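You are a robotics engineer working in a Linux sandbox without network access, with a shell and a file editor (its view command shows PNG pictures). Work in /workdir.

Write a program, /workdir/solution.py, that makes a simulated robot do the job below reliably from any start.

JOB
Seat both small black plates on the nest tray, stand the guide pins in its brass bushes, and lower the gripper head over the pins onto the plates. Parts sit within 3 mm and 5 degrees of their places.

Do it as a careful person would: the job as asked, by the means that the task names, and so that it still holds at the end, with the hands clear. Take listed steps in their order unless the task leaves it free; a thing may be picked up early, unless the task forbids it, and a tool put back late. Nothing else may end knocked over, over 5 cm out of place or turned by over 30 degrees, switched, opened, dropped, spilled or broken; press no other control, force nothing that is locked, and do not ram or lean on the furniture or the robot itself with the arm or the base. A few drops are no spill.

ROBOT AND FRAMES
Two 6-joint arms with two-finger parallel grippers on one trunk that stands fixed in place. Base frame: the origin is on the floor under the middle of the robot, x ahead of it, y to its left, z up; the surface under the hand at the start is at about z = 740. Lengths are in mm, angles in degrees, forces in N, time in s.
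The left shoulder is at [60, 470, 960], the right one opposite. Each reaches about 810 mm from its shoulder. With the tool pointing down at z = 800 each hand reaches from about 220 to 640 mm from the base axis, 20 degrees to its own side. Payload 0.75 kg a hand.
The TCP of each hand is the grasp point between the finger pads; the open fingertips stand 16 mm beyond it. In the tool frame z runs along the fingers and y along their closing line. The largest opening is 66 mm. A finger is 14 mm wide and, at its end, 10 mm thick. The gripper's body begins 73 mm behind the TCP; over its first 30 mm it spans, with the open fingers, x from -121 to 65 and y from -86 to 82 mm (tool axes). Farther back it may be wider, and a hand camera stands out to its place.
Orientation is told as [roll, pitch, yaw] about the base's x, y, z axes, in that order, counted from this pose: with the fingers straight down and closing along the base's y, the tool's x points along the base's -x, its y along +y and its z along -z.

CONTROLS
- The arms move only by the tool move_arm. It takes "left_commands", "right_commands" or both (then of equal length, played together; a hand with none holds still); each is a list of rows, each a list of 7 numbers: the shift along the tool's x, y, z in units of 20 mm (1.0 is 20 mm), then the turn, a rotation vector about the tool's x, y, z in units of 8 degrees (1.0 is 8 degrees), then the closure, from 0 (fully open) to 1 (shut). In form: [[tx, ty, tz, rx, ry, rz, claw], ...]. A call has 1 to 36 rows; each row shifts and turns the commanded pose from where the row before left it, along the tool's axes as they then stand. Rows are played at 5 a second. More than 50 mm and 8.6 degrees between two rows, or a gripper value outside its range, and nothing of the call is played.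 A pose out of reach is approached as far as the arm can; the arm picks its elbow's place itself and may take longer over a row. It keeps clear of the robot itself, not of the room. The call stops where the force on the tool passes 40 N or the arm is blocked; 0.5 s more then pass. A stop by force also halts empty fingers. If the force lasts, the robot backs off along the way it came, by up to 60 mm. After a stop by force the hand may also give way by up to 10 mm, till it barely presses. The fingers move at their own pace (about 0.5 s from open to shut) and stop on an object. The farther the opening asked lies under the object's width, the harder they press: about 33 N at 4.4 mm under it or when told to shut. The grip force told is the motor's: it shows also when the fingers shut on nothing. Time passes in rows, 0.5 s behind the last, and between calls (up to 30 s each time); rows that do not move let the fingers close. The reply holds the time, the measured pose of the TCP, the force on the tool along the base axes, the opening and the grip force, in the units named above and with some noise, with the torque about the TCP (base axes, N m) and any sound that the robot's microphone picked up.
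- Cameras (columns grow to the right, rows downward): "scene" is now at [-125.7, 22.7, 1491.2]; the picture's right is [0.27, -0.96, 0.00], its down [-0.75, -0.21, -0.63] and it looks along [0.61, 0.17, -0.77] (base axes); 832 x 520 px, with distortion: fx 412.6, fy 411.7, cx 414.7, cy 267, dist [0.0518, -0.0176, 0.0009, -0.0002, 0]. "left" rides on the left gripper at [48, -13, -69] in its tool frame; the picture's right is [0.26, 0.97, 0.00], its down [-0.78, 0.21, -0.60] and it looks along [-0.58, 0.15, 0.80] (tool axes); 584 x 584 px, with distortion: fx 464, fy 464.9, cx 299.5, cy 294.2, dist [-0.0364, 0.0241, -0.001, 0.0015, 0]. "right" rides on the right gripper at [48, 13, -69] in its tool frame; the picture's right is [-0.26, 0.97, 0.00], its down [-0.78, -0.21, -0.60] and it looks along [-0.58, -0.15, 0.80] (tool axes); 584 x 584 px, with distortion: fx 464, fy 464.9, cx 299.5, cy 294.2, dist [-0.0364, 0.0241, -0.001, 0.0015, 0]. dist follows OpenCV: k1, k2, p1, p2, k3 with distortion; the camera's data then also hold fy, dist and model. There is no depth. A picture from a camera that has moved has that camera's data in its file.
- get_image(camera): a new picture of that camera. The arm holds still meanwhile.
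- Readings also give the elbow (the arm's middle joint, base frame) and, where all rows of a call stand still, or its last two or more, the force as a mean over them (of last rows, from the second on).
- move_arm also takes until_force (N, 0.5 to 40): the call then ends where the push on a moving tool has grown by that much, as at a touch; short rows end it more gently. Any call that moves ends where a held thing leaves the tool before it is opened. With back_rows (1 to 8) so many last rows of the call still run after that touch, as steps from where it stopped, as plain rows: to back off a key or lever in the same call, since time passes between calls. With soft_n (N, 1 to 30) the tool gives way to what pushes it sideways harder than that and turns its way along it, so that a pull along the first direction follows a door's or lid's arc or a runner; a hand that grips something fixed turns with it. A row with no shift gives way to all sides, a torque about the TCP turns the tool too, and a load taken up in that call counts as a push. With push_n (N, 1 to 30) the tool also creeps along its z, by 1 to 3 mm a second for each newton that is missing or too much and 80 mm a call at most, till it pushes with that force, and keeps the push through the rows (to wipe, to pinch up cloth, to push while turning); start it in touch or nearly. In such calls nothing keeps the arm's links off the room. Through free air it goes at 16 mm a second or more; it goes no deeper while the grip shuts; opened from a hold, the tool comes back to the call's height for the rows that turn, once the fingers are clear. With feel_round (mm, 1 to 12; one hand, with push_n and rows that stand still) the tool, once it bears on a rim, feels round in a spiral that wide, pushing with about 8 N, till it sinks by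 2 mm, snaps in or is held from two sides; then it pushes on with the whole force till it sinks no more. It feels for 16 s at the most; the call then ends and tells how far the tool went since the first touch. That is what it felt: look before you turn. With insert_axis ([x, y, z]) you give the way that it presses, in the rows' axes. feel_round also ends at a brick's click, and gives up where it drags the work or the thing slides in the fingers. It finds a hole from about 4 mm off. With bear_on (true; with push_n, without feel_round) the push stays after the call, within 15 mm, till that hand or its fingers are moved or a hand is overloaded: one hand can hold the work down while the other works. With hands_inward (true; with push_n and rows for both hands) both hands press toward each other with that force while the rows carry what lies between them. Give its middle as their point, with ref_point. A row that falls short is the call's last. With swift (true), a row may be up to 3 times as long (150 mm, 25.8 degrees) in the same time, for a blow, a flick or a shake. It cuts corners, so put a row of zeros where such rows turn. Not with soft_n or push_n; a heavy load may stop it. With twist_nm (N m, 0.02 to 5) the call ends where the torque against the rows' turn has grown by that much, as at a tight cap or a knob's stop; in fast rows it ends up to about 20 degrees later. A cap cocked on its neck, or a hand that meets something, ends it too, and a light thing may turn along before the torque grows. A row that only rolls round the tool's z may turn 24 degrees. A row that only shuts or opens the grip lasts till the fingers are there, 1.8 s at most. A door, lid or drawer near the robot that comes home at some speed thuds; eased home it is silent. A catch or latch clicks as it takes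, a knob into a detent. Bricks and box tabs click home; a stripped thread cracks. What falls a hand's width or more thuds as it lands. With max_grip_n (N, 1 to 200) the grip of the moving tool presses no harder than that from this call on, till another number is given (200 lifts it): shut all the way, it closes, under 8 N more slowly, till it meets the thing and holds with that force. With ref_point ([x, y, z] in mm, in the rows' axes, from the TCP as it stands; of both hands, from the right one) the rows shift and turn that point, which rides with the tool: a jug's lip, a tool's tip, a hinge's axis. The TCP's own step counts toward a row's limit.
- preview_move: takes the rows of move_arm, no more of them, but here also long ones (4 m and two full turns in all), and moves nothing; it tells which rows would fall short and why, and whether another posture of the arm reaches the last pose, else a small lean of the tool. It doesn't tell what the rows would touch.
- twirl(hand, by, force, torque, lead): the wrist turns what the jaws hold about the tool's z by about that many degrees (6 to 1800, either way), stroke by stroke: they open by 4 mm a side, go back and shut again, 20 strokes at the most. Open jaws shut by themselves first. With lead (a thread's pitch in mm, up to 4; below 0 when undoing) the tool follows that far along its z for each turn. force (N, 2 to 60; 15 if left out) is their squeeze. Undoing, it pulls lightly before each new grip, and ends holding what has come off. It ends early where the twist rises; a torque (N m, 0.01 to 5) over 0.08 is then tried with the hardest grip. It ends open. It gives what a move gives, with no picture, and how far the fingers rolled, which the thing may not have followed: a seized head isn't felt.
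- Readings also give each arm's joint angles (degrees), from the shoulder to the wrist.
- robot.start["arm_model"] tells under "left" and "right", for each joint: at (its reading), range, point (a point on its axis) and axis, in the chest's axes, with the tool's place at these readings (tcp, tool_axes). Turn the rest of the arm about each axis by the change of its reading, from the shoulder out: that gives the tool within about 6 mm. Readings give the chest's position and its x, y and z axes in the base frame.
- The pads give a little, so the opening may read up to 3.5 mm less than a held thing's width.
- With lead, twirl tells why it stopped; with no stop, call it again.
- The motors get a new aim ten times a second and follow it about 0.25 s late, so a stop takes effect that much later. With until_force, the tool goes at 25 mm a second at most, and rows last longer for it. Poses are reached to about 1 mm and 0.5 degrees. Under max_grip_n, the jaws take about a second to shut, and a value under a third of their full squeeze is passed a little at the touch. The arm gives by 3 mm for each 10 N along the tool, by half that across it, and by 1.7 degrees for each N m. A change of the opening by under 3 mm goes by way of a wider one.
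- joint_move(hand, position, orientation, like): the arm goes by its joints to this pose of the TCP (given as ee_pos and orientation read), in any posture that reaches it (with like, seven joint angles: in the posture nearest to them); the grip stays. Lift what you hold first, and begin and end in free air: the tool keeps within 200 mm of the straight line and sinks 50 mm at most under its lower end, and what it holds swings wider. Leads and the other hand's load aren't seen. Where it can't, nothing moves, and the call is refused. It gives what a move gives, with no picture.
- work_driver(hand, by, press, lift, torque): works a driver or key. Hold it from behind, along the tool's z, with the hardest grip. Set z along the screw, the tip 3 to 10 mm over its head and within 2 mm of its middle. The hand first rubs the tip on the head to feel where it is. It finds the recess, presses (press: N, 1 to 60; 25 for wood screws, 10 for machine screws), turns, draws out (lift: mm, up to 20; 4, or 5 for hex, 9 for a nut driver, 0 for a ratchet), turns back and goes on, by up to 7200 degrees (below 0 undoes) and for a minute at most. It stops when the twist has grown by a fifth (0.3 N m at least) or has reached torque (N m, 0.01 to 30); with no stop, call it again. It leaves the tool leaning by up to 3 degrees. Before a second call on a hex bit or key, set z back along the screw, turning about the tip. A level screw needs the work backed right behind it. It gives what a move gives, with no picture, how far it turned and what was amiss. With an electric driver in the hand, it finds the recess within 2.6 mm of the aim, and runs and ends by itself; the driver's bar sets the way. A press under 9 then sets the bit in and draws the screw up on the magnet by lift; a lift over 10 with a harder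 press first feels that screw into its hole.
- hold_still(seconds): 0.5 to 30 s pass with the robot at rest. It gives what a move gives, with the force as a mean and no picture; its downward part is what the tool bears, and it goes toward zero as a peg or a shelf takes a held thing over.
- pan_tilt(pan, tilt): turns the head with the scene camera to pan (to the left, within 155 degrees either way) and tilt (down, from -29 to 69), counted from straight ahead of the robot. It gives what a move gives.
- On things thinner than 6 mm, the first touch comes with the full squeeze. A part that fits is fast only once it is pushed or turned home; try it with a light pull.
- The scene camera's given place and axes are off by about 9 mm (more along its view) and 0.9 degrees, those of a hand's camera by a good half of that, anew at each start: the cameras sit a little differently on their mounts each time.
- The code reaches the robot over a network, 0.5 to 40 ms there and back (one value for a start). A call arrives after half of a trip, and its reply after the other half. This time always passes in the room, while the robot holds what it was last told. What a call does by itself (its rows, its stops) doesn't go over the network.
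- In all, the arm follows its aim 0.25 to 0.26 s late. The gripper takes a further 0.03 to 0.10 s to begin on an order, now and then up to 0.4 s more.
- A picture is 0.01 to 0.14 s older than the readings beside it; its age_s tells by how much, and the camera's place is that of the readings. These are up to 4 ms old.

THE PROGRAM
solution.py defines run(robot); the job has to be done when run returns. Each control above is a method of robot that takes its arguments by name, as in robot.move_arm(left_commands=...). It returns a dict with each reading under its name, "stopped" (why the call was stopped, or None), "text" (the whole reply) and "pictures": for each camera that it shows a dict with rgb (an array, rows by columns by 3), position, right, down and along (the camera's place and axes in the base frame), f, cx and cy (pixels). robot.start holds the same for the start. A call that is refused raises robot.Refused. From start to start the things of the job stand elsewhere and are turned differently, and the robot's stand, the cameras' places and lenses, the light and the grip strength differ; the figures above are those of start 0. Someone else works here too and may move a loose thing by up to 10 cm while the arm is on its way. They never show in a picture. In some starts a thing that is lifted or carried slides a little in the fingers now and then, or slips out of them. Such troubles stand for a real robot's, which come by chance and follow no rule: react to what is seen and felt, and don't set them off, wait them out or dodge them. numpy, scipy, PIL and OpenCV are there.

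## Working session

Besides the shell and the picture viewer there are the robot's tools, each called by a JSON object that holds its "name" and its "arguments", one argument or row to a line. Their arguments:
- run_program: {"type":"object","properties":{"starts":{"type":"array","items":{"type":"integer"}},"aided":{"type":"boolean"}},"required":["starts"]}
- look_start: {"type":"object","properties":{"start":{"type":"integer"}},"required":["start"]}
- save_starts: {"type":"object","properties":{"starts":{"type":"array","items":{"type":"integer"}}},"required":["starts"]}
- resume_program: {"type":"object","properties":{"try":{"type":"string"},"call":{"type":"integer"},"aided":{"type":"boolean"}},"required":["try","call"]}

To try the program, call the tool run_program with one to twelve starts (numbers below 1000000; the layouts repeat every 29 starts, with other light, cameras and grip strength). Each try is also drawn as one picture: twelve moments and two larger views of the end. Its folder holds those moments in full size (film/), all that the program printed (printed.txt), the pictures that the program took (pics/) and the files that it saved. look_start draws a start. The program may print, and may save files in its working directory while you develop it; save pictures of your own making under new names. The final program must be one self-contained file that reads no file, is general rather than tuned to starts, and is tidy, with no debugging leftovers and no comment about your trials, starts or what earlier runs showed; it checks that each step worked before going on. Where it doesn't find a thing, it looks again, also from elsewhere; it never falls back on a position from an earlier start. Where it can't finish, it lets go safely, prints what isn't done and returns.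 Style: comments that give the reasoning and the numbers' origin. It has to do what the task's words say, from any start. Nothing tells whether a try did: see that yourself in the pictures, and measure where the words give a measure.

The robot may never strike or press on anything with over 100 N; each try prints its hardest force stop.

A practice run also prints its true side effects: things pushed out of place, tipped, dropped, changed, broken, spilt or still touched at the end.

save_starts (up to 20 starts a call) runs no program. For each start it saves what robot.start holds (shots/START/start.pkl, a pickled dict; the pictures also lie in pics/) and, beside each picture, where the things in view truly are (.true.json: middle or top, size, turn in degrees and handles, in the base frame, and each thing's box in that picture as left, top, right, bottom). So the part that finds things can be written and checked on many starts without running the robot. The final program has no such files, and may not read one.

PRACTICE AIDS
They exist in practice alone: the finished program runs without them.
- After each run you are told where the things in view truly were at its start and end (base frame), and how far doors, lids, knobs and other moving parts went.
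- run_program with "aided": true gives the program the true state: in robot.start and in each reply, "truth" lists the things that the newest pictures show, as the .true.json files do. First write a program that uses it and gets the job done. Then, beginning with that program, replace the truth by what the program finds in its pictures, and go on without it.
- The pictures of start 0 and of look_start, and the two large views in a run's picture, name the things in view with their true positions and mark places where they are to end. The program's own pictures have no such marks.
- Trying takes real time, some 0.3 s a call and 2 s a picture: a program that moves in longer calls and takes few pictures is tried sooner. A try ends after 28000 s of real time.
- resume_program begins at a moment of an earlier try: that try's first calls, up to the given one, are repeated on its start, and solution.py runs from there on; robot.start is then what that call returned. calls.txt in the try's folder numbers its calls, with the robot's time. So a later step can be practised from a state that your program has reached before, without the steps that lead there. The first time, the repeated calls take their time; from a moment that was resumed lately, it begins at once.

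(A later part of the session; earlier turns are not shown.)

```bash
cd /workdir && cat src/35_plan.py src/40_cell.py
```

```text
# ---------------------------------------------------------------- choosing a grip, a hand and a way

LIFT = 45.0  # how far a thing goes straight up: out of its hole, and over its neighbours
REGRIP = 6.0  # what it counts, beside the costs of grips and stances, to put a thing down and take it anew


class Grip:
    """A way to hold a shape: the tool's pose in its frame, the width between the pads, and a cost.

    A rough grip only serves to fetch a thing that no good one can reach.
    """

    def __init__(self, shape, T, width, cost=0.0, rough=False):
        self.shape, self.pose, self.width, self.cost, self.rough = shape, T, width, cost, rough
        self.load = Thing(shape, inverse(T))
        points = self.load.cloud
        between = (np.abs(points[:, :2]) < (20, 45)).all(1)
        self.overlap = FINGERTIP + 5 - points[between, 2].min(initial=FINGERTIP)  # back so far, the tips are clear of it
        self.approach = self.overlap + 35  # and from here the hand has a last look

    def fits(self):
        hand = np.vstack([HAND_POINTS, finger_points(self.width + 8)])
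        return all(self.shape.distance(carry(self.pose @ shift(0, 0, -back), hand)) > 1.5 for back in (0, 10, 20, 30))


def tips_at(point, axes, depth=0.0):
    """The tool's pose with the middle of the fingertips at point, or by depth past it."""
    return shift(point) @ axes @ shift(0, 0, depth - FINGERTIP)


def tips_down_to(along, height, lean, skew=0):
    """The same for a hand that leans along x, with the pads' lower corner at a height."""
    tilt = np.radians(lean)
    return tips_at((along + PAD * np.tan(tilt), 0, height + PAD * abs(np.sin(tilt))), tool_axes(skew, lean))


def askew(width, skew, overlap=2 * PAD):
    """The opening that it takes to hold something of this width at an angle, where the pads overlap it by so much."""
    return width / np.cos(np.radians(skew)) + overlap * abs(np.tan(np.radians(skew)))


def plate_grips():
    """Across the plate, down to its underside, or past that where there is room.

    Far off the hand has to lean the way that the arm points, and so may have to take a plate askew.
    A plate that is propped up by one side is taken with both fingertips down at the lower one.
    """
    for lean, along, height in itertools.product((0, 12, 24, 34, 43, -12, -24, -33, -40), range(-32, 33, 16), (0.5, -4, 2.5)):
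        yield Grip(PLATE, tips_down_to(along, height, lean), 46, (lean / 25) ** 2 + (along / 20) ** 2 + max(height + 1, 0) ** 2 / 8)
    for lean, along, skew in itertools.product((24, 34, 43, -33, -40), range(-32, 33, 8), (-24, -16, -8, 8, 16, 24)):
        cost = 4 + (lean / 25) ** 2 + (along / 20) ** 2 + (skew / 8) ** 2
        yield Grip(PLATE, tips_down_to(along, 0.5, lean, skew), askew(46, skew), cost, True)
    for lean, along, skew, roll in itertools.product((0, 24, 34, 43, -33), (-28, 0, 28), (-20, 0, 20), (-30, -20, -10, 10, 20, 30)):
        T = shift(0, 0, 4) @ turn(roll, 0, 0) @ tips_down_to(along, -3 - 23 * abs(np.sin(np.radians(roll))), lean, skew)
        yield Grip(PLATE, T, askew(46, skew), 8 + (lean / 25) ** 2 + (along / 20) ** 2 + (skew / 8) ** 2 + (roll / 10) ** 2, True)


def pin_grips():
    """From above and deep, which holds it in line. Only a pin that lies is taken at a slant by the very tips."""
    for lean, height in itertools.product((0, 12, 24, 36, -12, -24, -36), (48, 62, 76)):
        yield Grip(PIN, tips_at((0, 0, height), tool_axes(0, lean), 14), 12, (lean / 25) ** 2 + (height - 48) / 14)
    for lean in (50, 60, 70, 90, -50, -60, -70, -90):
        yield Grip(PIN, tips_at((0, 0, 52), tool_axes(0, lean), 1), 12, 3 + (lean / 40) ** 2)


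def head_grips():
    """By its block: across the beam or, as is needed to stand it up when it lies on its side, along the beam.

    Far off it is taken by its knob, from any side. If it lies there, the hand leans along the beam and
    takes it from knob to beam, above the hoses, or at worst by a bush or by the beam's edge.
    """
    for lean in (0, 12, 24, 34, 44, -12, -24, -34, -44):
        yield Grip(HEAD, tips_at((0, 0, GRIP_Z), tool_axes(0, lean), 12), 40, (lean / 25) ** 2)
    for lean in (0, 15, 30, 45, 52, 60, 75, 90, -15, -30, -45, -52, -60, -75, -90):
        yield Grip(HEAD, tips_at((0, 0, GRIP_Z + 7), tool_axes(90, lean), 10), 44, 1 + (lean / 40) ** 2)
    for lean in (105, 120, 130, -105, -120, -130):
        yield Grip(HEAD, tips_at((0, 0, GRIP_Z + 7), tool_axes(90, lean), 2), 44, (lean / 45) ** 2, True)
    for spin, lean in itertools.product(range(0, 180, 20), (20, 30, 40, -20, -30, -40)):
        yield Grip(HEAD, turn(0, 0, spin) @ tips_down_to(-3 * np.sign(lean), 82, lean), 34, 12 + (lean / 30) ** 2, True)
    for side, lean in itertools.product((turn(90, 0, 0), turn(-90, 0, 0)), (0, 15, 30, 38, 45, 50, -15, -30, -38, -45)):
        yield Grip(HEAD, shift(0, 0, 62.4) @ side @ tips_down_to(0, 3, lean), 57, 3 + (lean / 30) ** 2, True)
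        for skew in (-24, -16, -8, 0, 8, 16, 24):
            T = shift(0, 0, 43.8) @ side @ tips_down_to(-(BUSH_Y - 5) * np.sign(lean or 1), -11, lean, skew)
            yield Grip(HEAD, T, askew(20, skew), 25 + (lean / 30) ** 2 + (skew / 12) ** 2, True)
        for skew, height in itertools.product((-32, -24, -16, 16, 24, 32), (14, 17)):
            T = shift(0, 0, 37.8) @ side @ shift(-60 * np.sign(lean or 1), 0, height) @ tool_axes(skew, lean)
            yield Grip(HEAD, T, askew(8, skew, 34), 20 + height + (lean / 30) ** 2 + (skew / 12) ** 2, True)


GRIPS = {shape: list(filter(Grip.fits, grips))
         for shape, grips in ((PLATE, plate_grips()), (PIN, pin_grips()), (HEAD, head_grips()))}
GRIPS[PLATE] += [Grip(PLATE, FLIP @ grip.pose, grip.width, grip.cost, True) for grip in GRIPS[PLATE]]
# No hand can turn a plate over by itself. It is stood on its end, 15 degrees past upright, and topples the rest of the way.
TOPPLING = shift(-46, 0, 0) @ turn(0, -75, 0) @ shift(46, 0, 0)
# The turns that leave a shape as it is.
SYMMETRIES = {PLATE: [turn(0, 0, 0), turn(0, 0, 180)], HEAD: [turn(0, 0, 0), turn(0, 0, 180)],
              PIN: [end @ turn(0, 0, spin) for end in (np.eye(4), shift(0, 0, PIN_LENGTH) @ turn(180, 0, 0))
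                    for spin in range(0, 360, 15)]}
# Room beside each finger, room beyond it to the next thing, how far the tips may be held up by what
# the thing lies on, and what each of these choices costs.
FINGER_ROOM = [(8, 4, 1, 0.0), (6, 2, 1, 0.5), (4, 2, 3.2, 1.5), (3, 0, 3.2, 3.5), (1.5, 0, 3.2, 8.0)]


class Stance:
    """An arm that holds a thing at one pose in one grip, as it is picked up or put down."""

    def __init__(self, arm, grip, T, opening, cost):
        self.arm, self.grip, self.pose, self.opening, self.cost = arm, grip, T, opening, cost
        self.final = False  # whether the pose is the thing's place in the job


def stance(arm, grip, T, relief):
    """The stance, if the hand can come in along its fingers and go straight up from there; else None."""
    tool = T @ grip.pose
    if tool[2, 2] > -0.3:
        return None
    path = []
    for back, up in ((0, 0), (grip.approach, 0), (0, LIFT), (0, 1.5 * LIFT)):
        path.append(arm.solve(pose(tool[:3, :3], tool[:3, 3] - back * tool[:3, 2] + up * UP)))
        if path[-1] is None or np.abs(path[-1] - path[0]).max() > 50:
            return None
    for beside, margin, held_up, cost in FINGER_ROOM:
        opening = min(grip.width + 2 * beside, OPENING)
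        if relief.clearance(carry(tool, finger_points(opening)), margin) > -held_up:
            break
    else:
        return None
    body = min(relief.clearance(arm_points(arm, q, HAND_POINTS), 8) for q in path[:2])
    # A stretched arm is less exact, a straight wrist has to swing round, and no joint should be near its end.
    least, most = np.min(path, 0), np.abs(path).max(0)
    strain = [(45 - least[2]) / 10, (35 - least[4]) / 10, (most[1] - 64) / 3, (most[5] - 145) / 15, (most[3] - 50) / 30,
              (20 - body) / 12, (arm.moment(path[0], grip.load) - 1.1) / 0.08]
    return Stance(arm, grip, T, opening, cost + np.sum(np.maximum(strain, 0) ** 2)) if body > 5 else None


def stances(T, relief, holds):
    """For each hold (an arm and a grip) that works on a thing at T, its best stance."""
    best = {}
    for arm, grip in holds:
        options = [stance(arm, grip, T @ same, relief) for same in SYMMETRIES[grip.shape]]
        if any(options):
            best[arm, grip] = min(filter(None, options), key=lambda option: option.cost)
    return best


class Plan:
    """The cheapest way to bring a shape to a goal, with new grips on the way where no one grip serves both ends."""

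    def __init__(self, shape, goal, arms, others, tray):
        self.shape, self.goal, self.others, self.tray = shape, goal, others, tray
        self.relief = Relief(others, furniture(tray))
        self.holds = list(itertools.product(arms, GRIPS[shape]))
        self.direct = True  # whether the thing may go straight to the goal

    def free_spots(self):
        """Poses where the thing can be left: on the bench, or a plate also across the tray's bosses or the rest's ribs."""
        props = Relief([thing for thing in self.others if self.shape is PLATE and thing.shape in (TRAY, REST)])
        rests = {PLATE: [resting(PLATE, 4)], PIN: [resting(PIN, 6, 0, 90)],
                 HEAD: [resting(HEAD, 45.4), resting(HEAD, 20, 90), resting(HEAD, 20, -90)]}[self.shape]
        for x, y, yaw, rest in itertools.product(range(-32, 300, 32), range(-256, 161, 32), range(0, 180, 30), rests):
            T = shift(*self.tray.pose[:2, 3] + (x, y), 0) @ turn(0, 0, yaw) @ rest
            rim, points = carry(T, self.shape.points), carry(T, self.shape.cloud)
            ground = props.under(rim, 0)
            borne = rim[ground > ground.max() - 0.5] - carry(T, self.shape.middle)
            firm = ground.max() == TABLE or all((borne @ about_z(a)[:, 0]).max() > 13 for a in np.arange(0, 6.3, 0.2))
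            points[:, 2] = ground.max() + np.maximum(points[:, 2] - TABLE - 10, 0)  # what overhangs does so by 10 mm
            if firm and points[:, 0].min() > self.tray.pose[0, 3] - 85 and self.relief.clearance(points, 10) > -0.5:
                yield shift(0, 0, ground.max() - TABLE) @ T

    def spots(self):
        """The free spots, cheapest first, each after what it costs to get from there to the goal."""
        holds = [hold for hold in self.holds if not hold[1].rough][::3 if self.shape is PLATE else 1]  # enough to judge by
        onward = {hold: put.cost for hold, put in stances(self.goal, self.relief, holds).items()}
        tables = [(T, stances(T, self.relief, holds)) for T in self.free_spots()]
        for _ in range(2):
            costs = [REGRIP + gap(T, self.goal)[0] / 300
                     + min((hold[1].cost + pick.cost + onward.get(hold, np.inf) for hold, pick in table.items()), default=np.inf)
                     for T, table in tables]
            for cost, (_, table) in zip(costs, tables):
                for hold, put in table.items():
                    onward[hold] = min(onward.get(hold, np.inf), put.cost + cost)
        return sorted(((cost, T) for cost, (T, _) in zip(costs, tables) if cost < np.inf), key=lambda spot: spot[0])

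    def put(self, hold, limit=np.inf, regrip=True, drops=(0,)):
        """The best stance to put the thing down in, with the cost of all that follows; None if none is under limit.

        Where the fingertips would meet the bench first, it may be let go from a small height.
        """
        best = stances(self.goal, self.relief, [hold]).get(hold) if self.direct and not hold[1].rough else None
        if best:
            best.final, limit = True, min(limit, best.cost)
        spots = self.spots if regrip and limit > REGRIP + 1 else []
        if self.shape is PLATE and hold[1].pose[2, 2] > 0:  # it is held upside down
            spots = [(cost, T @ same @ TOPPLING) for cost, T in spots if T[2, 3] < TABLE + 1 for same in SYMMETRIES[PLATE]]
        for (cost, T), drop in itertools.product(spots, drops):
            if cost >= limit:
                break
            put = stances(shift(drop * UP) @ T, self.relief, [hold]).get(hold)
            if put and put.cost + cost + drop / 2 < limit:
                best, limit = put, put.cost + cost + drop / 2
                best.cost, best.pose = limit, shift(-drop * UP) @ put.pose
        return best if best and best.cost <= limit else None

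    def pick(self, T, shunned=(), regrip=True):
        """The cost of the whole way from the pose T, and the stance to pick the thing up in, if it can be unlike the shunned.

        Where no whole way is in sight, any stance will do: the thing can then be set down in the open.
        """
        picks = list(stances(T, self.relief, self.holds).values())
        for pick in picks:
            pick.cost += 3 * sum(max(gap(pick.pose @ pick.grip.pose, tool)) < 20 for tool in shunned)
        picks.sort(key=lambda pick: pick.grip.cost + pick.cost)
        least, best = np.inf, picks[0] if picks else None
        for further in (False, True) if regrip else (False,):
            for pick in picks:
                cost = pick.grip.cost + pick.cost
                put = self.put((pick.arm, pick.grip), least - cost, further) if cost < least else None
                if put:
                    least, best = cost + put.cost, pick
        return least, best


# ---------------------------------------------------------------- looking, and calibrating on the tray

# Out to the sides, where an idle arm is out of the other's way and of the scene camera's.
PARKED = {"left": shift(330, 520, 1020) @ tool_axes(10), "right": shift(330, -520, 1020) @ tool_axes(-10)}
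# Things may have been moved unseen, so an empty hand travels above the tallest of them, a standing pin.
HEADROOM = 120.0
# The tray is seen from these sides: azimuth from the arm's own, lean, distance.
TRAY_VIEWS = [(-140, -30, 300), (-35, -5, 210), (0, 20, 250), (35, 10, 420), (70, -20, 330), (140, -35, 360)]
# From the tray's middle: spots whose views overlap on the mat behind and to the right of it.
SURVEY_SPOTS = {"left": [(130, 50), (300, 40), (280, -60), (150, -140), (30, -200)],
                "right": [(230, -140), (230, -260), (110, -300), (0, -280)]}
WORK_AREA = np.array([(-90, -460, -4), (440, 220, 96)])
COUNTS = {HEAD: 1, PLATE: 2, CASE: 2, BLOCK: 1, REST: 1, STAND: 1, PIN: 2}
# The share of its edges that a thing shows at least where it truly is. A pin mirrors what is round it.
FAIR_SCORE = {PLATE: 0.7, PIN: 0.45, HEAD: 0.62, **{shape: 0.65 for shape in (CASE, BLOCK, REST, STAND)}}


class Cell:
    """The robot, and what it knows of the bench."""

    def __init__(self, robot):
        self.robot = robot
        self.arms = {side: Arm(robot, side) for side in SHOULDER}
        self.tray, self.things = None, []
        self.doubted = []  # things that weren't there when a hand came close

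    def relief(self, without=None):
        return Relief(self.others(without), furniture(self.tray))

    def nearest_arm(self, spot):
        return self.arms["left" if spot[1] > 0 else "right"]

    def picture(self, arm):
        arm.rest()
        view = View(self.robot.get_image(camera=arm.side)["pictures"][arm.side], np.eye(4))
        view.arm, view.reading, view.width = arm, arm.reading, arm.width
        return self.aim(view)

    @staticmethod
    def aim(view):
        """Give a hand's view its camera pose and finger mask from the arm's present calibration."""
        view.camera = view.arm.eye(view.reading)
        view.uncover()
        for finger in fingers(view.width)[0].solids:
            view.cover(carry(inverse(view.arm.mount), finger.corners))
        return view

    def travel(self, arm, goal):
        """Move a hand to a pose by a free way. A load is carried low, so that it can't fall far."""
        for other in self.arms.values():
            if other is not arm and gap(other.tool, PARKED[other.side])[0] > 80 and goal is not PARKED[arm.side]:
                self.travel(other, PARKED[other.side])
        end, relief, floor = arm.solve(goal, slack=8), self.relief(), 0 if arm.load else HEADROOM
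        way = end is not None and (Ways(arm, relief).route(end, floor) or Ways(arm, relief, MOST_MOMENT).route(end, floor))
        if not way:
            raise Mishap("the %s arm finds no free way" % arm.side)
        for q in way:
            if not arm.swing(q):
                raise Mishap("the %s arm was stopped on its way: %s" % (arm.side, arm.reply["stopped"]))

    def viewpoint(self, arm, target, distance, azimuth, lean):
        """The free tool pose nearest to these wishes that shows target clear of the fingers."""
        relief, cloud = self.relief(), np.vstack([HAND_POINTS, finger_points(OPENING)])
        sight = carry(pose(arm.mount[:3, :3]), unit(np.array([0, -0.22, 1])))
        azimuth += heading(target - SHOULDER[arm.side])
        wishes = itertools.product(range(-180, 180, 10), range(-45, 46, 5), (1, 1.2, 1.5, 1.9))
        for spin, tilt, far in sorted(wishes, key=lambda w: 0.3 * abs(w[0]) + abs(w[1] - lean) + 100 * w[2]):
            axes = tool_axes(azimuth + spin, tilt)
            T = shift(target - carry(axes, arm.mount[:3, 3] + sight * distance * far)) @ axes
            q = arm.solve(T)
            if q is not None and abs(q[3]) < 60 and q[2] > 32 and relief.clearance(arm_points(arm, q, cloud), 24, HEADROOM) > 25:
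                return T
        return None

    def look(self, arm, target, distance, azimuth=0.0, lean=-10.0):
        """A list with the hand's view of target; empty if it can't be seen from anywhere."""
        T = self.viewpoint(arm, np.array(target, float), distance, azimuth, lean)
        if T is None:
            return []
        self.travel(arm, T)
        return [self.picture(arm)]

    def find_tray(self):
        """Find the tray roughly with the scene camera, which is up to 3 cm off on the bench."""
        for pan, tilt in ((3, 50), (20, 55), (-15, 55), (10, 42)):
            self.robot.pan_tilt(pan=pan, tilt=tilt)
            shot = self.robot.get_image(camera="scene")["pictures"]["scene"]
            axes = Rotation.from_matrix(np.array([shot["right"], shot["down"], shot["along"]]).T).as_matrix()
            view = View(shot, pose(axes, shot["position"]))
            edges = EdgeMap([view], (220, -300, TABLE - 12), (620, 400, TABLE + 52))
            guesses = edges.search(TRAY, [shift(0, 0, TABLE + dz) for dz in (-16, 0, 16)], 5, yaws=(-90, 90))
            best = max((refine(guess, [view], (4, 2.5), (15, 15, 15, 2, 2, 5)) for guess in guesses),
                       key=lambda thing: thing.score)
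            if best.score > 0.55:
                eye, middle = view.camera[:3, 3], best.middle
                place = eye + (middle - eye) * (TABLE + TRAY.middle[2] - eye[2]) / (middle[2] - eye[2])
                self.tray = Thing(TRAY, shift(*place[:2], TABLE) @ turn(0, 0, heading(best.pose[:3, 0])))
                return
        raise GiveUp("the nest tray was not found")

    def sight_tray(self, view):
        """The camera's pose in the tray's frame, and its covariance; None if the tray doesn't show well."""
        middle, yaw = self.tray.middle, heading(self.tray.pose[:3, 0])
        edges = EdgeMap([view], middle - (70, 70, 45), middle + (70, 70, 65))
        guesses = edges.search(TRAY, [shift(0, 0, TABLE + dz) for dz in range(-40, 41, 8)], 3, (yaw - 10, yaw + 12))
        fits = [refine(guess, [view], (12, 6, 3, 2), (20, 20, 20, 5, 5, 5)) for guess in guesses]
        best = max(fits, key=lambda thing: thing.score, default=None)
        if best is None or best.score < 0.7 or best.support < 150:
            return None
        _, covariance = fit(TRAY, [view], lambda x: [inverse(view.camera @ nudge(x)) @ best.pose],
                            (20, 20, 20, 5, 5, 5), (2,))
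        return inverse(best.pose) @ view.camera, covariance

    def sight_fingers(self, arm, views):
        """The camera's mount as the open fingers show it, and its covariance."""
        bare = [copy.copy(view) for view in views]
        for view in bare:
            view.uncover()
        shape = fingers(np.mean([view.width for view in views]))[1]
        x, covariance = fit(shape, bare, lambda x: [inverse(arm.mount @ nudge(x))] * len(bare),
                            (4, 4, 4, 0.5, 0.5, 0.5), (20, 10, 5, 2.5))
        return arm.mount @ nudge(x), covariance

    def adjust(self, sightings, mounts):
        """Solve for the arms' errors and the tray's pose, which lies flat on the bench."""
        spread = np.r_[20, 20, 0.3, 0.02, 0.02, 2, Linkage.ERRORS, Linkage.ERRORS]
        noise = np.diag([0.4, 0.4, 0.4, 0.08, 0.08, 0.08]) ** 2  # readings come in tenths of a degree
        level = shift(*self.tray.pose[:2, 3], TABLE) @ turn(0, 0, heading(self.tray.pose[:3, 0]))

        def weighed(seen, covariance, expected):
            miss = np.linalg.solve(np.linalg.cholesky(covariance + noise), numbers(inverse(seen) @ expected))
            return miss / (1 + miss @ miss / 25) ** 0.35  # a sighting that is far out counts little

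        def misses(x):
            self.tray = Thing(TRAY, level @ nudge(x[:6]))
            for arm, errors in zip(self.arms.values(), x[6:].reshape(2, -1)):
                arm.tune(errors)
            return np.concatenate(
                [weighed(self.tray.pose @ camera, covariance, arm.eye(reading))
                 for arm, reading, camera, covariance in sightings]
                + [weighed(*mounts[arm], arm.mount) for arm in mounts] + [x / spread])

        guess = np.concatenate([np.zeros(6)] + [arm.errors for arm in self.arms.values()])
        misses(least_squares(misses, guess, x_scale=spread, ftol=1e-4).x)

    def calibrate(self):
        """See the tray from several sides with each hand. Returns the views."""
        views, sightings, mounts = [], [], {}
        for arm in self.arms.values():
            own, seen = [], 0
            for attempt, (azimuth, lean, distance) in enumerate(TRAY_VIEWS * 2):
                if attempt >= len(TRAY_VIEWS) and seen >= 5:
                    break
                for view in self.look(arm, self.tray.middle, distance, azimuth + 20 * (attempt // 6), lean):
                    own.append(view)
                    sighting = self.sight_tray(view)
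                    if sighting:
                        seen += 1
                        sightings.append((arm, view.reading, *sighting))
                        self.adjust(sightings, mounts)
            if seen < 3:
                raise GiveUp("the %s hand's camera doesn't see the tray well enough" % arm.side)
            mounts[arm] = self.sight_fingers(arm, own)
            self.adjust(sightings, mounts)
            views += own + self.overlook(arm)
        return [self.aim(view) for view in views]

    def overlook(self, arm, azimuth=0.0):
        """Views of the work area on the arm's side.

        The camera looks ahead of the fingers, so far spots are seen steeply only with the hand turned round.
        """
        views = []
        for i, spot in enumerate(SURVEY_SPOTS[arm.side]):
            target = self.tray.pose[:3, 3] + (*spot, 0)
            far = np.linalg.norm((target - SHOULDER[arm.side])[:2]) > 560
            views += self.look(arm, target, 370, azimuth + (-1) ** i * (150 if far else 25), -35 if far else -15)
        return views

    def of(self, shape):
        return [thing for thing in self.things if thing.shape is shape]

    def others(self, thing):
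        return [other for other in self.things + [self.tray] if other is not thing]

    def survey(self, views, least):
        """Bring the list of things up to date: check the known ones in these views, and seek the rest.

        A part has to score at least so much.
        """
        for thing in list(self.things):
            best = showing(thing, views)
            if best:
                there = refine(thing, best, (3, 2), (1, 1, 1, 0.7, 0.7, 1), self.others(thing))
                near = refine(thing, best, (8, 4, 2), (3, 3, 2, 2, 2, 3), self.others(thing))
                note('  check', thing.shape.name, there.score, near.score, near.support, numbers(inverse(thing.pose) @ near.pose))  # DEV
                if near.support > 40 and max(there.score, near.score) < FAIR_SCORE[thing.shape] - 0.1:
                    self.things.remove(thing)
                elif near.support > 40 and near.score > there.score + 0.15:
                    thing.pose = grounded(near).pose
        edges = EdgeMap(views, *(self.tray.pose[:3, 3] + WORK_AREA))
        for thing in self.others(None):
            edges.erase(thing)
        for rests in (RESTS, ODD_RESTS):
            for shape in [shape for shape in COUNTS if shape in rests]:
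                while len(self.of(shape)) < COUNTS[shape]:
                    found = self.find_at_home(shape, views) or find(shape, rests[shape], edges, views, self.others(None),
                                                                    self.doubted, least if shape in PLACES else FAIR_SCORE[shape])
                    if found is None:
                        break
                    note('  found', shape.name, found.score, found.middle, numbers(found.pose)[3:], truth(shape.name, found.middle))  # DEV
                    self.things.append(grounded(found))
                    edges.erase(found)

    def find_at_home(self, shape, views):
        """A part not yet known that is in its place on the tray, or a pin in the block; else None."""
        homes = [self.tray.pose @ place for place in PLACES.get(shape, ())]
        homes += [block.pose @ hole for block in self.of(BLOCK) for hole in HOLES if shape is PIN]
        for home in homes:
            part = Thing(shape, home)
            if showing(part, views) and all(np.linalg.norm(part.middle - known.middle) > 15 for known in self.of(shape)):
                part = refine(part, showing(part, views), (4, 2), (1, 1, 1, 1, 1, 1), self.others(None))
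                note('  home?', shape.name, part.score, part.support, part.middle)  # DEV
                if part.score > FAIR_SCORE[shape]:
                    return part
        return None

    def missing(self):
        return [shape.name for shape in PLACES if len(self.of(shape)) < COUNTS[shape]]

    def search(self, views):
        """Survey these views, and as long as a part is missing look the whole bench over from new sides.

        The more views there are, the less chance a mistaken find has, so the less is asked of a true one.
        """
        self.survey(views, 0.75)
        for azimuth, least in ((0, 0.68), (60, 0.63), (-60, 0.58)):
            if self.missing():
                for arm in self.arms.values():
                    views = views + self.look(arm, self.tray.middle, 380, azimuth) + self.overlook(arm, azimuth + 15)
                self.survey(views, least)

    def look_round(self, arm, spot):
        """Find out anew what lies round a spot on the bench."""
        spot = (*spot[:2], TABLE + 20)
        self.search([view for azimuth, lean in ((-35, -15), (35, -15), (150, -30))
                     for view in self.look(arm, spot, 340, azimuth, lean)])
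```

```bash
cd /workdir && cat src/50_job.py src/dev_rec.py; cat t86.py exp_drop.py exp_pins.py exp_lying.py
```

```text
# ---------------------------------------------------------------- picking up and putting down

# How far over its place a part is lined up: just clear of the boss, the bush or the pins' tops.
# The head is lined up once more before it lands, as it has 3 mm of play on the pins.
ENTRY = {PLATE: (7.0,), PIN: (26.0,), HEAD: (42.0, 6.0)}
# How much higher it arrives, since it may have slid down in the fingers on the way.
SPARE = {PLATE: 12.0, PIN: PIN_SLIDE - 3, HEAD: 22.0}
# How far it may be from its place when it is let go, and how far afterwards: sideways, in height and in tilt.
# A plate that isn't over its boss rides 1 mm high or more; a pin or the head that has entered slides on by itself.
ENTERED = {PLATE: (1.3, 0.7), PIN: (3.5, 8.0), HEAD: (1.5, 4.0)}
SEATED = {PLATE: (1.6, 1.2, 1.2), PIN: (2.8, 5.0, 3.5), HEAD: (2.4, 2.5, 2.0)}
# How far round a part that has landed on a rim feels for its place.
FEEL = {PLATE: 4.0, PIN: 9.0, HEAD: 5.0}
MOST_STEPS = 60  # the job takes ten without troubles


def sits(thing, goal):
    """Whether a part is in the place goal, whichever way round."""
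    sideways, height, tilt = SEATED[thing.shape]
    off = thing.middle - carry(goal, thing.shape.middle)
    axis, upright = (2, abs(thing.pose[2, 2])) if thing.shape is PIN else (0, thing.pose[2, 2])
    return (np.linalg.norm(off[:2]) < sideways and abs(off[2]) < height and upright > np.cos(np.radians(tilt))
            and abs(thing.pose[:3, axis] @ goal[:3, axis]) > np.cos(np.radians(4)))


def squared(T):
    """A thing's pose in the tool frame, turned about the TCP till it lies flat against the pads."""
    across = max([*T[:3, :3].T, *-T[:3, :3].T], key=lambda axis: axis[1])
    return turn(unit(np.cross(across, (0, 1, 0))) * angle(across, np.array([0, 1, 0]))) @ T


class Job(Cell):
    """Brings the parts to their places."""

    def __init__(self, robot):
        super().__init__(robot)
        self.busy, self.plan, self.stuck = self.arms["left"], None, 0
        self.tried, self.shunned = [], []  # tool poses of all picks so far, and of those that led to trouble

    def goals(self, shape):
        return [self.tray.pose @ place for place in PLACES[shape]]

    def placed(self, thing):
        return any(sits(thing, goal) for goal in self.goals(thing.shape))

    def vacant(self, shape):
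        return [goal for goal in self.goals(shape) if not any(sits(thing, goal) for thing in self.of(shape))]

    def in_the_way(self, thing, T):
        """A part that would lie on the thing, or in it, at the pose T; else None."""
        points = carry(T, thing.shape.cloud)
        for other in [other for shape in PLACES for other in self.of(shape) if other is not thing]:
            if not self.placed(other):
                top = Relief([other]).under(points, 0)
                if (top > np.maximum(points[:, 2].max() + 3, TABLE + 1)).any() or (
                        T is not thing.pose and (top > np.maximum(points[:, 2] + 3, TABLE + 1)).any()):
                    return other
            elif other.shape is HEAD and np.linalg.norm(points.mean(0) - self.tray.middle) < 110:
                return other
        return None

    def choose(self, shape):
        """The next thing to take for this step of the job, and the stance for it. Sets the plan."""
        loose, goals = [thing for thing in self.of(shape) if not self.placed(thing)], self.vacant(shape)
        if not loose:
            raise GiveUp("a %s can't be found" % shape.name)
        snap(self)  # DEV
        plans = {(thing, i): Plan(shape, goal, self.arms.values(), self.others(thing), self.tray)
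                 for thing in loose for i, goal in enumerate(goals)}
        blocked = {(thing, i): self.in_the_way(thing, thing.pose) or self.in_the_way(thing, goals[i]) for thing, i in plans}
        costs = {move: min(plan.pick(move[0].pose, regrip=False)[0], 3 * REGRIP) for move, plan in plans.items()}

        def urgency(move):
            """Pair things and places for the least cost in all. The harder goes first, while the tray is free to regrip on."""
            rest = sum(cost for other, cost in costs.items() if other[0] is not move[0] and other[1] != move[1])
            return round(costs[move] + rest, 3), -costs[move]

        for thing, i in sorted([move for move in plans if not blocked[move]], key=urgency):
            self.plan = plans[thing, i]
            cost, pick = self.plan.pick(thing.pose, self.shunned)
            note('PLAN', shape.name, i, cost, pick and (pick.arm.side, round(pick.grip.width), round(angle((pick.pose @ pick.grip.pose)[:3, 2], -UP)), pick.opening))  # DEV
            if pick:
                return thing, pick
        for thing in filter(None, blocked.values()):
            self.plan = Plan(thing.shape, self.goals(thing.shape)[0], self.arms.values(), self.others(thing), self.tray)
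            self.plan.direct = False
            pick = self.plan.pick(thing.pose, self.shunned)[1]
            note('CLEAR', thing.shape.name, bool(pick))  # DEV
            if pick:
                return thing, pick
        for thing in loose:  # it may have been seen wrongly, so seek it anew
            self.things.remove(thing)
            self.look_round(self.nearest_arm(thing.middle), thing.middle)
        self.stuck += 1
        raise (GiveUp if self.stuck > 2 else Mishap)("no hand can bring the %s to its place" % shape.name)

    def in_block(self, pin, view):
        """A pin that stands in the block, placed by the block's edges, as it mirrors what is round it; else None."""
        for block, hole in itertools.product(self.of(BLOCK), HOLES):
            if pin.shape is PIN and np.linalg.norm(carry(block.pose @ hole, PIN.middle) - pin.middle) < 10:
                seen = refine(block, [view], (12, 6, 3, 2), (2, 2, 1, 0.3, 0.3, 1), self.others(block))
                upright = pose(aimed(pin.pose, pin.pose[2, 2] * UP)[:3, :3]) @ shift(-PIN.middle)
                if seen.score > FAIR_SCORE[BLOCK]:
                    return Thing(PIN, shift(carry(seen.pose @ hole, PIN.middle)) @ upright, seen.score)
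        return None

    def sight(self, arm, thing, T):
        """The thing as the hand sees it near the pose T. That also makes up for the arm's error in this posture."""
        view = self.picture(arm)
        seen = self.in_block(Thing(thing.shape, T), view) or either_way_up(
            Thing(thing.shape, T), [view], (16, 8, 4, 2), (3, 3, 1.5, 1.5, 1.5, 3), self.others(thing))
        keep('hover', view, [seen]); note('hover', thing.shape.name, seen.score, seen.support, 'moved', seen.middle - carry(T, thing.shape.middle), truth(thing.shape.name, seen.middle))  # DEV
        if seen.score < FAIR_SCORE[thing.shape]:
            self.things.remove(thing)
            self.doubted.append(thing)
            raise Mishap("the %s is no longer where it was" % thing.shape.name)
        return seen

    def pick(self, thing, stance):
        """Take a thing up, unless it turns out to lie otherwise than the stance was made for."""
        arm, grip, shape = stance.arm, stance.grip, thing.shape
        self.busy = arm
        self.tried.append(stance.pose @ grip.pose)
        arm.open(stance.opening)
        self.travel(arm, stance.pose @ grip.pose @ shift(0, 0, -grip.approach))
        seen = self.sight(arm, thing, stance.pose)
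        tool = seen.pose @ grip.pose
        if gap(tool, stance.pose @ grip.pose)[0] > 6:
            thing.pose = grounded(seen).pose
            return
        near = tool @ shift(0, 0, -grip.overlap)
        arm.line(near)
        arm.settle(near, tolerance=1.2, tries=4)
        if arm.sink(tool) and (arm.tool[2, 3] > tool[2, 3] + 1 or np.linalg.norm(arm.miss(arm.q, tool, (0, 0, 0))) > 1.5):
            arm.correct(tool, (0, 0, 0), until_force=TOUCH)
        note('down', arm.miss(arm.q, tool, (0, 0, 0)) / MISS_WEIGHTS, arm.force)  # DEV
        try:
            seen = self.sight(arm, thing, seen.pose)  # someone may have moved it meanwhile
            off = arm.tool[:3, 3] - (seen.pose @ grip.pose)[:3, 3]
            if np.linalg.norm(off) < 7 and off[2] < 3.5:
                arm.open(0)
            note('shut', arm.width, off, arm.force)  # DEV
            if not (5 if grip.rough else grip.width - 4) < arm.width < grip.width + 2.5:
                raise Mishap("the fingers didn't get hold of the %s" % shape.name)
        except Mishap:
            arm.open(stance.opening)
            arm.withdraw(grip.approach)
            raise
        self.things.remove(thing)
        arm.load, arm.holding = Thing(shape, inverse(arm.tool) @ seen.pose), arm.width
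        arm.load.pose[1, 3] -= (arm.load.pose @ grip.pose)[1, 3]  # the pads have brought it to their middle
        height = arm.tool[2, 3]
        note('moment', '%.3f' % arm.moment(arm.q, arm.load))  # DEV
        if arm.moment(arm.q, arm.load) > SURE_MOMENT + 0.03:
            for up in (0, LIFT, 1.6 * LIFT):
                arm.lift(height + up)
                if self.haul(arm, stance):
                    return
        arm.lift(height + (1.5 if shape is PIN else 1) * LIFT)

    def haul(self, arm, stance):
        """Draw a load that is too far out for the shoulder in along the bench, and let go. Returns whether there was a way."""
        self.check_load(arm)
        way = Ways(arm, self.relief()).haul()
        if way:
            aside, begin, end = way
            note('HAUL', aside[0] - arm.q[0], begin[:3, 3] - arm.tool[:3, 3], end[:3, 3] - begin[:3, 3], '%.3f' % arm.moment(arm.solve(end, slack=8), arm.load))  # DEV
            if not (arm.swing(aside, step=20) and arm.line(begin, step=5) and arm.line(end, step=5)):
                raise Mishap("the %s caught on something" % arm.load.shape.name)
            note('hauled', arm.miss(arm.q, end, (0, 0, 0)) / MISS_WEIGHTS, arm.force)  # DEV
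            self.check_load(arm)
            self.release(arm, Stance(arm, stance.grip, levelled(Thing(arm.load.shape, arm.tool @ arm.load.pose)), stance.opening, 0))
        return bool(way)

    def check_load(self, arm):
        """Measure how the load lies in the fingers, as it may have slid. Returns the view."""
        view = self.picture(arm)
        if arm.lost():
            raise Mishap("the %s slipped out of the fingers" % arm.load.shape.name)
        own = view.at(arm.mount)
        own.uncover()
        hand, shape = [Thing(fingers(arm.width)[0], np.eye(4))], arm.load.shape

        # A pin's edges are too faint to overrule the pose that it was gripped in, or to show a slide along its axis.
        def fitted(T):
            spread = (1, 0.5, 1, 0.5, 1.5, 0.5) if shape is PIN else (4, 0.8, 4, 1.5, 5, 1.5)
            return refine(Thing(shape, T), [own], (24, 12, 6, 3), spread, hand)

        seen = fitted(arm.load.pose)
        first = seen.score  # DEV
        if shape is not PIN and seen.score < max(arm.load.score - 0.06, FAIR_SCORE[shape] + 0.1):
            down = unit(arm.tool[2, :3] * (-1, 0, -1))
            guesses = [shift(slide * down) @ shift(0, 0, 8) @ turn(0, tilt, 0) @ shift(0, 0, -8) @ T
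                       for T in (arm.load.pose, squared(arm.load.pose)) for tilt in (0, 10, -10, 22, -22, 36, -36)
                       for slide in ((0, 6) if shape is PLATE else (0, 8, 16, 26, 38))]
            best = max(map(fitted, guesses), key=lambda thing: thing.score)
            seen = best if best.score > seen.score + 0.04 else seen
        keep('held', own, [seen]); note('held', first, seen.score, seen.support, 'w', arm.width, numbers(seen.pose @ inverse(arm.load.pose)), carry(arm.tool, seen.middle), truth(seen.shape.name, carry(arm.tool, seen.middle)))  # DEV
        arm.load = seen
        return view

    def deliver(self, arm):
        """Carry the load to its goal or to a spot for a new grip, as it now lies in the fingers."""
        self.check_load(arm)
        shape = arm.load.shape
        rough = shape is not PIN and (arm.load.score < FAIR_SCORE[shape] or gap(arm.load.pose, squared(arm.load.pose))[1] > 5)
        stance = self.plan.put((arm, Grip(shape, inverse(arm.load.pose), arm.width + 2, rough=rough)), drops=(0, 4))
        if stance is None:
            self.set_down(arm)
            raise Mishap("the %s couldn't be brought to its place as it was held" % shape.name)
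        note('PUT', stance.final, stance.cost, stance.opening, carry(stance.pose, shape.middle) - self.tray.pose[:3, 3])  # DEV
        heights = ENTRY[shape] if stance.final else (8.0,)
        above = shift((heights[0] + SPARE[shape]) * UP) @ stance.pose @ stance.grip.pose
        self.travel(arm, above)
        for _ in range(3):
            view = self.check_load(arm)
            if max(gap(arm.load.pose @ stance.grip.pose, np.eye(4))) > 5:
                return
            goal = self.tray_error(view, [Thing(shape, arm.tool @ arm.load.pose)]) @ stance.pose
            if shape is PIN and stance.final:
                self.gauge(arm, goal)
            if self.lower(arm, goal, heights, stance.final):
                return self.release(arm, stance)
            arm.lift(above[2, 3])
        self.plan.direct = False
        raise Mishap("the %s doesn't go in" % shape.name)

    def tray_error(self, view, also=()):
        """What turns a true pose near the tray into the one at which this view has it."""
        tray = refine(self.tray, [view], (12, 6, 3, 2), (1.5, 1.5, 1.5, 0.3, 0.3, 0.3), self.things + list(also))
        keep('tray', view, [tray, *also]); note('tray', tray.score, tray.support, numbers(inverse(self.tray.pose) @ tray.pose))  # DEV
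        return tray.pose @ inverse(self.tray.pose) if tray.score > 0.6 and tray.support > 50 else np.eye(4)

    def gauge(self, arm, goal):
        """Find out how far a pin has slid, by setting its foot on the tray's base beside the bush."""
        tool = goal @ inverse(arm.load.pose)
        inward = 5 * unit((self.tray.middle - goal[:3, 3]) * (1, 1, 0))  # to the middle of the free part
        aside = min((shift(inward + x * self.tray.pose[:3, 0]) @ tool for x in (-35, 35)),
                    key=lambda T: np.linalg.norm(T[:3, 3] - SHOULDER[arm.side]))
        arm.line(shift((arm.tool[2, 3] - tool[2, 3]) * UP) @ aside, step=10)
        arm.feel(1)
        slide = arm.tool[2, 3] - tool[2, 3]
        arm.load.pose = shift(-slide * arm.tool[2, :3]) @ arm.load.pose
        note('gauge', slide, arm.miss(arm.q, aside, (0, 0, 0)) / MISS_WEIGHTS, arm.force)  # DEV
        arm.lift(arm.tool[2, 3] + ENTRY[PIN][0] + 6)

    def lower(self, arm, goal, heights, final):
        """Let the load down onto a pose, lining it up at these heights. Returns whether it has got there."""
        shape, tool = arm.load.shape, goal @ inverse(arm.load.pose)
        ends = carry(arm.load.pose, [(0, 0, 0), (0, 0, PIN_LENGTH if shape is PIN else 0)])
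        foot = min(ends, key=lambda end: carry(tool, end)[2])
        sideways, height = ENTERED[shape] if final else (np.inf, 8.0)
        arm.line(shift(heights[0] * UP) @ tool, step=10)
        for begin, end in [*zip(heights, heights[1:])] + [(heights[-1], -3.0)] * 3:
            arm.settle(shift(begin * UP) @ tool, foot)
            note('near', arm.miss(arm.q, tool, foot) / MISS_WEIGHTS, arm.force)  # DEV
            if not (final and shape is PIN):  # a firm touch would lever a pin over in the fingers
                arm.sink(shift(end * UP) @ tool, foot)
            off = carry(arm.tool, foot) - carry(tool, foot)
            aside, enough = np.linalg.norm(off[:2]), end + 6 if end > 0 else height
            note('down', arm.miss(arm.q, tool, foot) / MISS_WEIGHTS, arm.force)  # DEV
            if final and off[2] > enough and aside < sideways and not arm.lost():  # in line, yet on a rim
                arm.feel(FEEL[shape])
                off = carry(arm.tool, foot) - carry(tool, foot)
                aside = np.linalg.norm(off[:2]) - FEEL[shape] / 2
                note('FELT', arm.miss(arm.q, tool, foot) / MISS_WEIGHTS, arm.force)  # DEV
            if arm.lost() or off[2] > enough and (aside < sideways or end > 0):
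                return False
            if end < 0 and aside < sideways:
                return True
        return False

    def release(self, arm, stance):
        """Let go, back away, and see where the thing has come to rest."""
        shape = arm.load.shape
        arm.open(stance.opening)
        arm.load = None
        self.things.append(Thing(shape, stance.pose))
        arm.withdraw(stance.grip.approach)
        view = self.picture(arm)
        thing, view = self.things[-1], view.at(inverse(self.tray_error(view)) @ view.camera)
        seen = refine(thing, [view], (16, 8, 4, 2), (2, 2, 3, 1.5, 1.5, 3), self.others(thing))
        keep('after', view, [seen]); note('after', seen.score, seen.support, seen.middle - thing.middle, 'tilt', angle(seen.pose[:3, 2], stance.pose[:3, 2]), sits(seen, stance.pose), truth(shape.name, seen.middle))  # DEV
        if not (stance.final and sits(seen, stance.pose)):
            thing.pose = grounded(seen).pose
        if seen.score < FAIR_SCORE[shape]:
            raise Mishap("the %s isn't where it was put" % shape.name)

    def set_down(self, arm):
        """Put the load down just as it is held: on the nearest free part of the bench, or else where it is."""
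        relief = self.relief()
        low = shift(0, 0, TABLE - carry(arm.tool, arm.cloud)[:, 2].min()) @ arm.tool
        spots = [shift(*(spot - low[:3, 3])[:2]) @ low for spot in self.tray.middle + lattice((-30, -260, 0), (260, 160, 0), 20)]
        for T in sorted(spots, key=lambda T: gap(T, low)[0]):
            if relief.clearance(carry(T, arm.cloud), 20) > -0.5 and all(arm.solve(shift(z * UP) @ T) is not None for z in (0, 30)):
                with contextlib.suppress(Mishap):
                    self.travel(arm, shift(30 * UP) @ T)
                break
        path = [arm.q]  # the shoulder alone can lower the hand from any posture
        while relief.clearance(carry(arm.forward(path[-1]), arm.cloud), 0) > -3 and len(path) < 100:
            path.append(path[-1] + (0, 0.4, 0, 0, -0.4, 0))
        arm.play(path, until_force=TOUCH)
        arm.open(min(arm.width + 16, OPENING))
        arm.load = None
        arm.withdraw(60)

    def recover(self, again):
        """Get clear after a mishap and look at what it has done. If it has happened again, begin with a new grip."""
        arm = self.busy
        arm.rest()
        if arm.lost():
            arm.load = None
        if arm.load and again:
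            self.set_down(arm)
        if arm.load:
            arm.lift(arm.tool[2, 3] + 20)
        else:
            spot = arm.tool[:3, 3]
            arm.lift(spot[2] + 20)
            arm.open(OPENING)
            self.look_round(arm, spot)

    def undone(self):
        return [shape for shape in PLACES if self.vacant(shape)]

    def work(self):
        """Do the steps in their order, each time the first that isn't done, till a last look finds all in place."""
        trouble, troubles = None, collections.Counter()
        for _ in range(MOST_STEPS):
            try:
                if trouble:
                    self.recover(troubles[trouble] % 2 == 0)
                    trouble = None
                if self.busy.load:
                    self.deliver(self.busy)
                elif self.undone():
                    self.pick(*self.choose(self.undone()[0]))
                else:
                    self.busy.open(OPENING)
                    self.look_round(self.busy, self.tray.middle)
                    if not self.undone():
                        return
            except (Mishap, self.robot.Refused) as mishap:
                print("Trouble: %s." % mishap)
                note('MISHAP', str(mishap))  # DEV
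                trouble = str(mishap)
                troubles[trouble] += 1
                self.shunned += self.tried[-1:]
                if troubles[trouble] > 6:
                    break
        raise GiveUp("too much has gone wrong")

    def clear_away(self):
        """Set down what is still held, and take the hands out of the way."""
        if self.busy.load:
            self.set_down(self.busy)
        for arm in self.arms.values():
            self.travel(arm, PARKED[arm.side])


def run(robot):
    job = Job(robot)
    try:
        for arm in job.arms.values():
            arm.swing(arm.solve(PARKED[arm.side]))
        job.find_tray()
        job.search(job.calibrate())
        job.work()
        print("The plates are seated, the pins stand in the bushes, and the head rests on the plates.")
    except (GiveUp, Mishap, robot.Refused) as reason:
        undone = job.undone() if job.tray else PLACES
        print("Stopped because %s. Not in place: %s." % (reason, ", ".join(shape.name for shape in undone)))
    try:
        if job.tray:
            job.clear_away()
    except (Mishap, robot.Refused) as reason:
        print("The hands aren't parked: %s." % reason)


# ---- DEV ONLY
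import pickle as _pickle, time as _time, traceback as _tb
np.set_printoptions(suppress=True,precision=1,linewidth=170)
_R=[None]; _EV=[]; _CELL=[]
_init=Cell.__init__
def _i(s,*a): _init(s,*a); _CELL.append(s)
Cell.__init__=_i
def note(*a):
    with open('log.txt','a') as f: print('[%d]'%(len(_R[0].log)-1 if _R[0] else 0),*[('%.2f'%x if isinstance(x,(float,np.floating)) else x) for x in a],file=f)
def keep(tag,view,things):
    "remember a view with the things fitted in it"
    _EV.append((tag,len(_R[0].log)-1,view.rgb,view.focal,view.centre,view.clear,view.camera,[(t.shape.name,t.pose) for t in things]))
_SN=[]
def snap(c): _SN.append((len(_R[0].log)-1,c.tray.pose,[(t.shape.name,t.pose) for t in c.things]))
def truth(name,near):
    for n,k,r in _R[0].log[::-1]:
        if 'truth' in r and (n=='get_image'):
            c=[t for t in r['truth'] if name in t['name'] and t['name']!='pin block' and 'centre' in t]
            if not c: return None
            t=min(c,key=lambda t:np.linalg.norm(np.array(t['centre'])-near)); return t['centre'],t['yaw'],t['tilt']
class Rec:
    def __init__(s,robot): s.r=robot; s.start=robot.start; s.Refused=robot.Refused; s.log=[('start',{},robot.start)]
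    def __getattr__(s,n):
        def f(**k):
            r=getattr(s.r,n)(**k); s.log.append((n,k,r))
            if r.get('stopped'): note('STOPPED',r['stopped'][11:75])
            return r
        return f
_run=run
def run(robot):
    r=_R[0]=Rec(robot)
    try: _run(r)
    except Exception: note('CRASH',_tb.format_exc()); print('CRASH',_tb.format_exc()[-150:])
    if _CELL and _CELL[0].tray: _pickle.dump((_CELL[0].tray.pose,{s:a.errors for s,a in _CELL[0].arms.items()}),open('cal.pkl','wb'))
    _pickle.dump(r.log,open('rec.pkl','wb')); _pickle.dump(_EV,open('ev.pkl','wb')); _pickle.dump(_SN,open('snap.pkl','wb'))
    print('calls',len(r.log),'pics',sum(l[0]=='get_image' for l in r.log),'cpu',round(_time.process_time()))
from ev import *
def data(n):
    L=load(n); job=state(n,9999)
    if n.startswith('38'): a=pickle.load(open(rundir(n)+'/snap.pkl','rb'))[-1][0]; b=len(L)-1
    else: a,b={'35.28':(300,351),'34.28':(227,351)}[n]; job=state(n,a)
    V=views_between(n,job,a,b); tr={}
    for c in range(a,b+1):
        for t in (L[c][2].get('truth',[]) if L[c][0]=='get_image' else []):
            if t['name'].startswith('guide pin') : tr[t['name'],tuple(np.round(np.array(t['centre'])/15))]=t
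    t0=[t for t in L[0][2]['truth'] if t['name']=='nest tray'] or [t for l in L for t in l[2].get('truth',[]) if t['name']=='nest tray']
    off=(job.tray.middle-t0[0]['centre'])*(1,1,0)
    return job,V,[(np.array(t['centre'])+off,t['tilt']) for t in tr.values()]
NS=['38.30','38.32','38.35','38.41','38.46','35.28','34.28']
if __name__=='__main__':
    I=[]
    for n in NS:
        job,V,tr=data(n); print(n,len(V),tr)
        for c,tilt in tr[:2]:
            t=Thing(PIN,shift(c-PIN.middle))
            for v in showing(t,V,4)[::2]:
                u,w=v.project(c).astype(int); I.append(np.pad(draw(v,[],1),((100,100),(100,100),(0,0)))[w:w+200,u:u+200])
    grid(I,7)


# ---- DEV: let go of things on the way now and then
DROPS={'plate':0.35,'pin':0.9,'head':0.4}
_swing=Arm.swing; _rng=[]; _seen=[]; _left={'plate':1,'pin':2,'head':1}
def swing(self,q,step=40.0):
    if not _rng: _rng.append(np.random.default_rng(int(abs(self.robot.start['left_ee_pos'][0])*10)+SEED))
    r=_rng[0]
    if self.load and _left[self.load.shape.name] and gap(self.tool,self.forward(q))[0]>60 and not any(h==self.holding for h in _seen[-1:]):
        _seen.append(self.holding)
        if r.random()<DROPS[self.load.shape.name]:
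            _left[self.load.shape.name]-=1
            _swing(self,self.q+(q-self.q)*r.uniform(.1,.9)); note('DROP',self.load.shape.name,carry(self.tool,self.load.middle))
            self.open(min(self.width+8,66)); self.open(0); self.reply['stopped']='dropped'; return False
    return _swing(self,q,step)
Arm.swing=swing
SEED=0


_undone=Job.undone
Job.undone=lambda s:[x for x in _undone(s) if x is PIN]


def run(robot):
    job=Job(robot); r=np.random.default_rng(int(abs(robot.start['left_ee_pos'][0])*10))
    for arm in job.arms.values(): arm.swing(arm.solve(PARKED[arm.side]))
    job.find_tray(); job.search(job.calibrate()); spots=[]
    for k in range(2):
        while not job.busy.load: job.pick(*job.choose(PIN))
        arm=job.busy
        for _ in range(30):
            goal=job.goals(PIN)[k][:3,3]; s=r.uniform(0,1); p=arm.tool[:3,3]*s+goal*(1-s)+(r.uniform(0,90),r.uniform(-20,20),0); p[2]=TABLE+125
            T=shift(p)@turn(0,0,0)@pose(arm.tool[:3,:3])@turn(0,r.uniform(-8,8),0)
            try: job.travel(arm,T); break
            except Mishap: pass
        arm.open(30); arm.load=None; spots.append((arm,p))
    snap(job); job.search=lambda V:note('VIEWS',len(V))
    for arm,p in spots: arm.open(66); job.look_round(arm,p)
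    for arm in job.arms.values(): job.look(arm,job.tray.middle,380,0)+job.overlook(arm,15)
```

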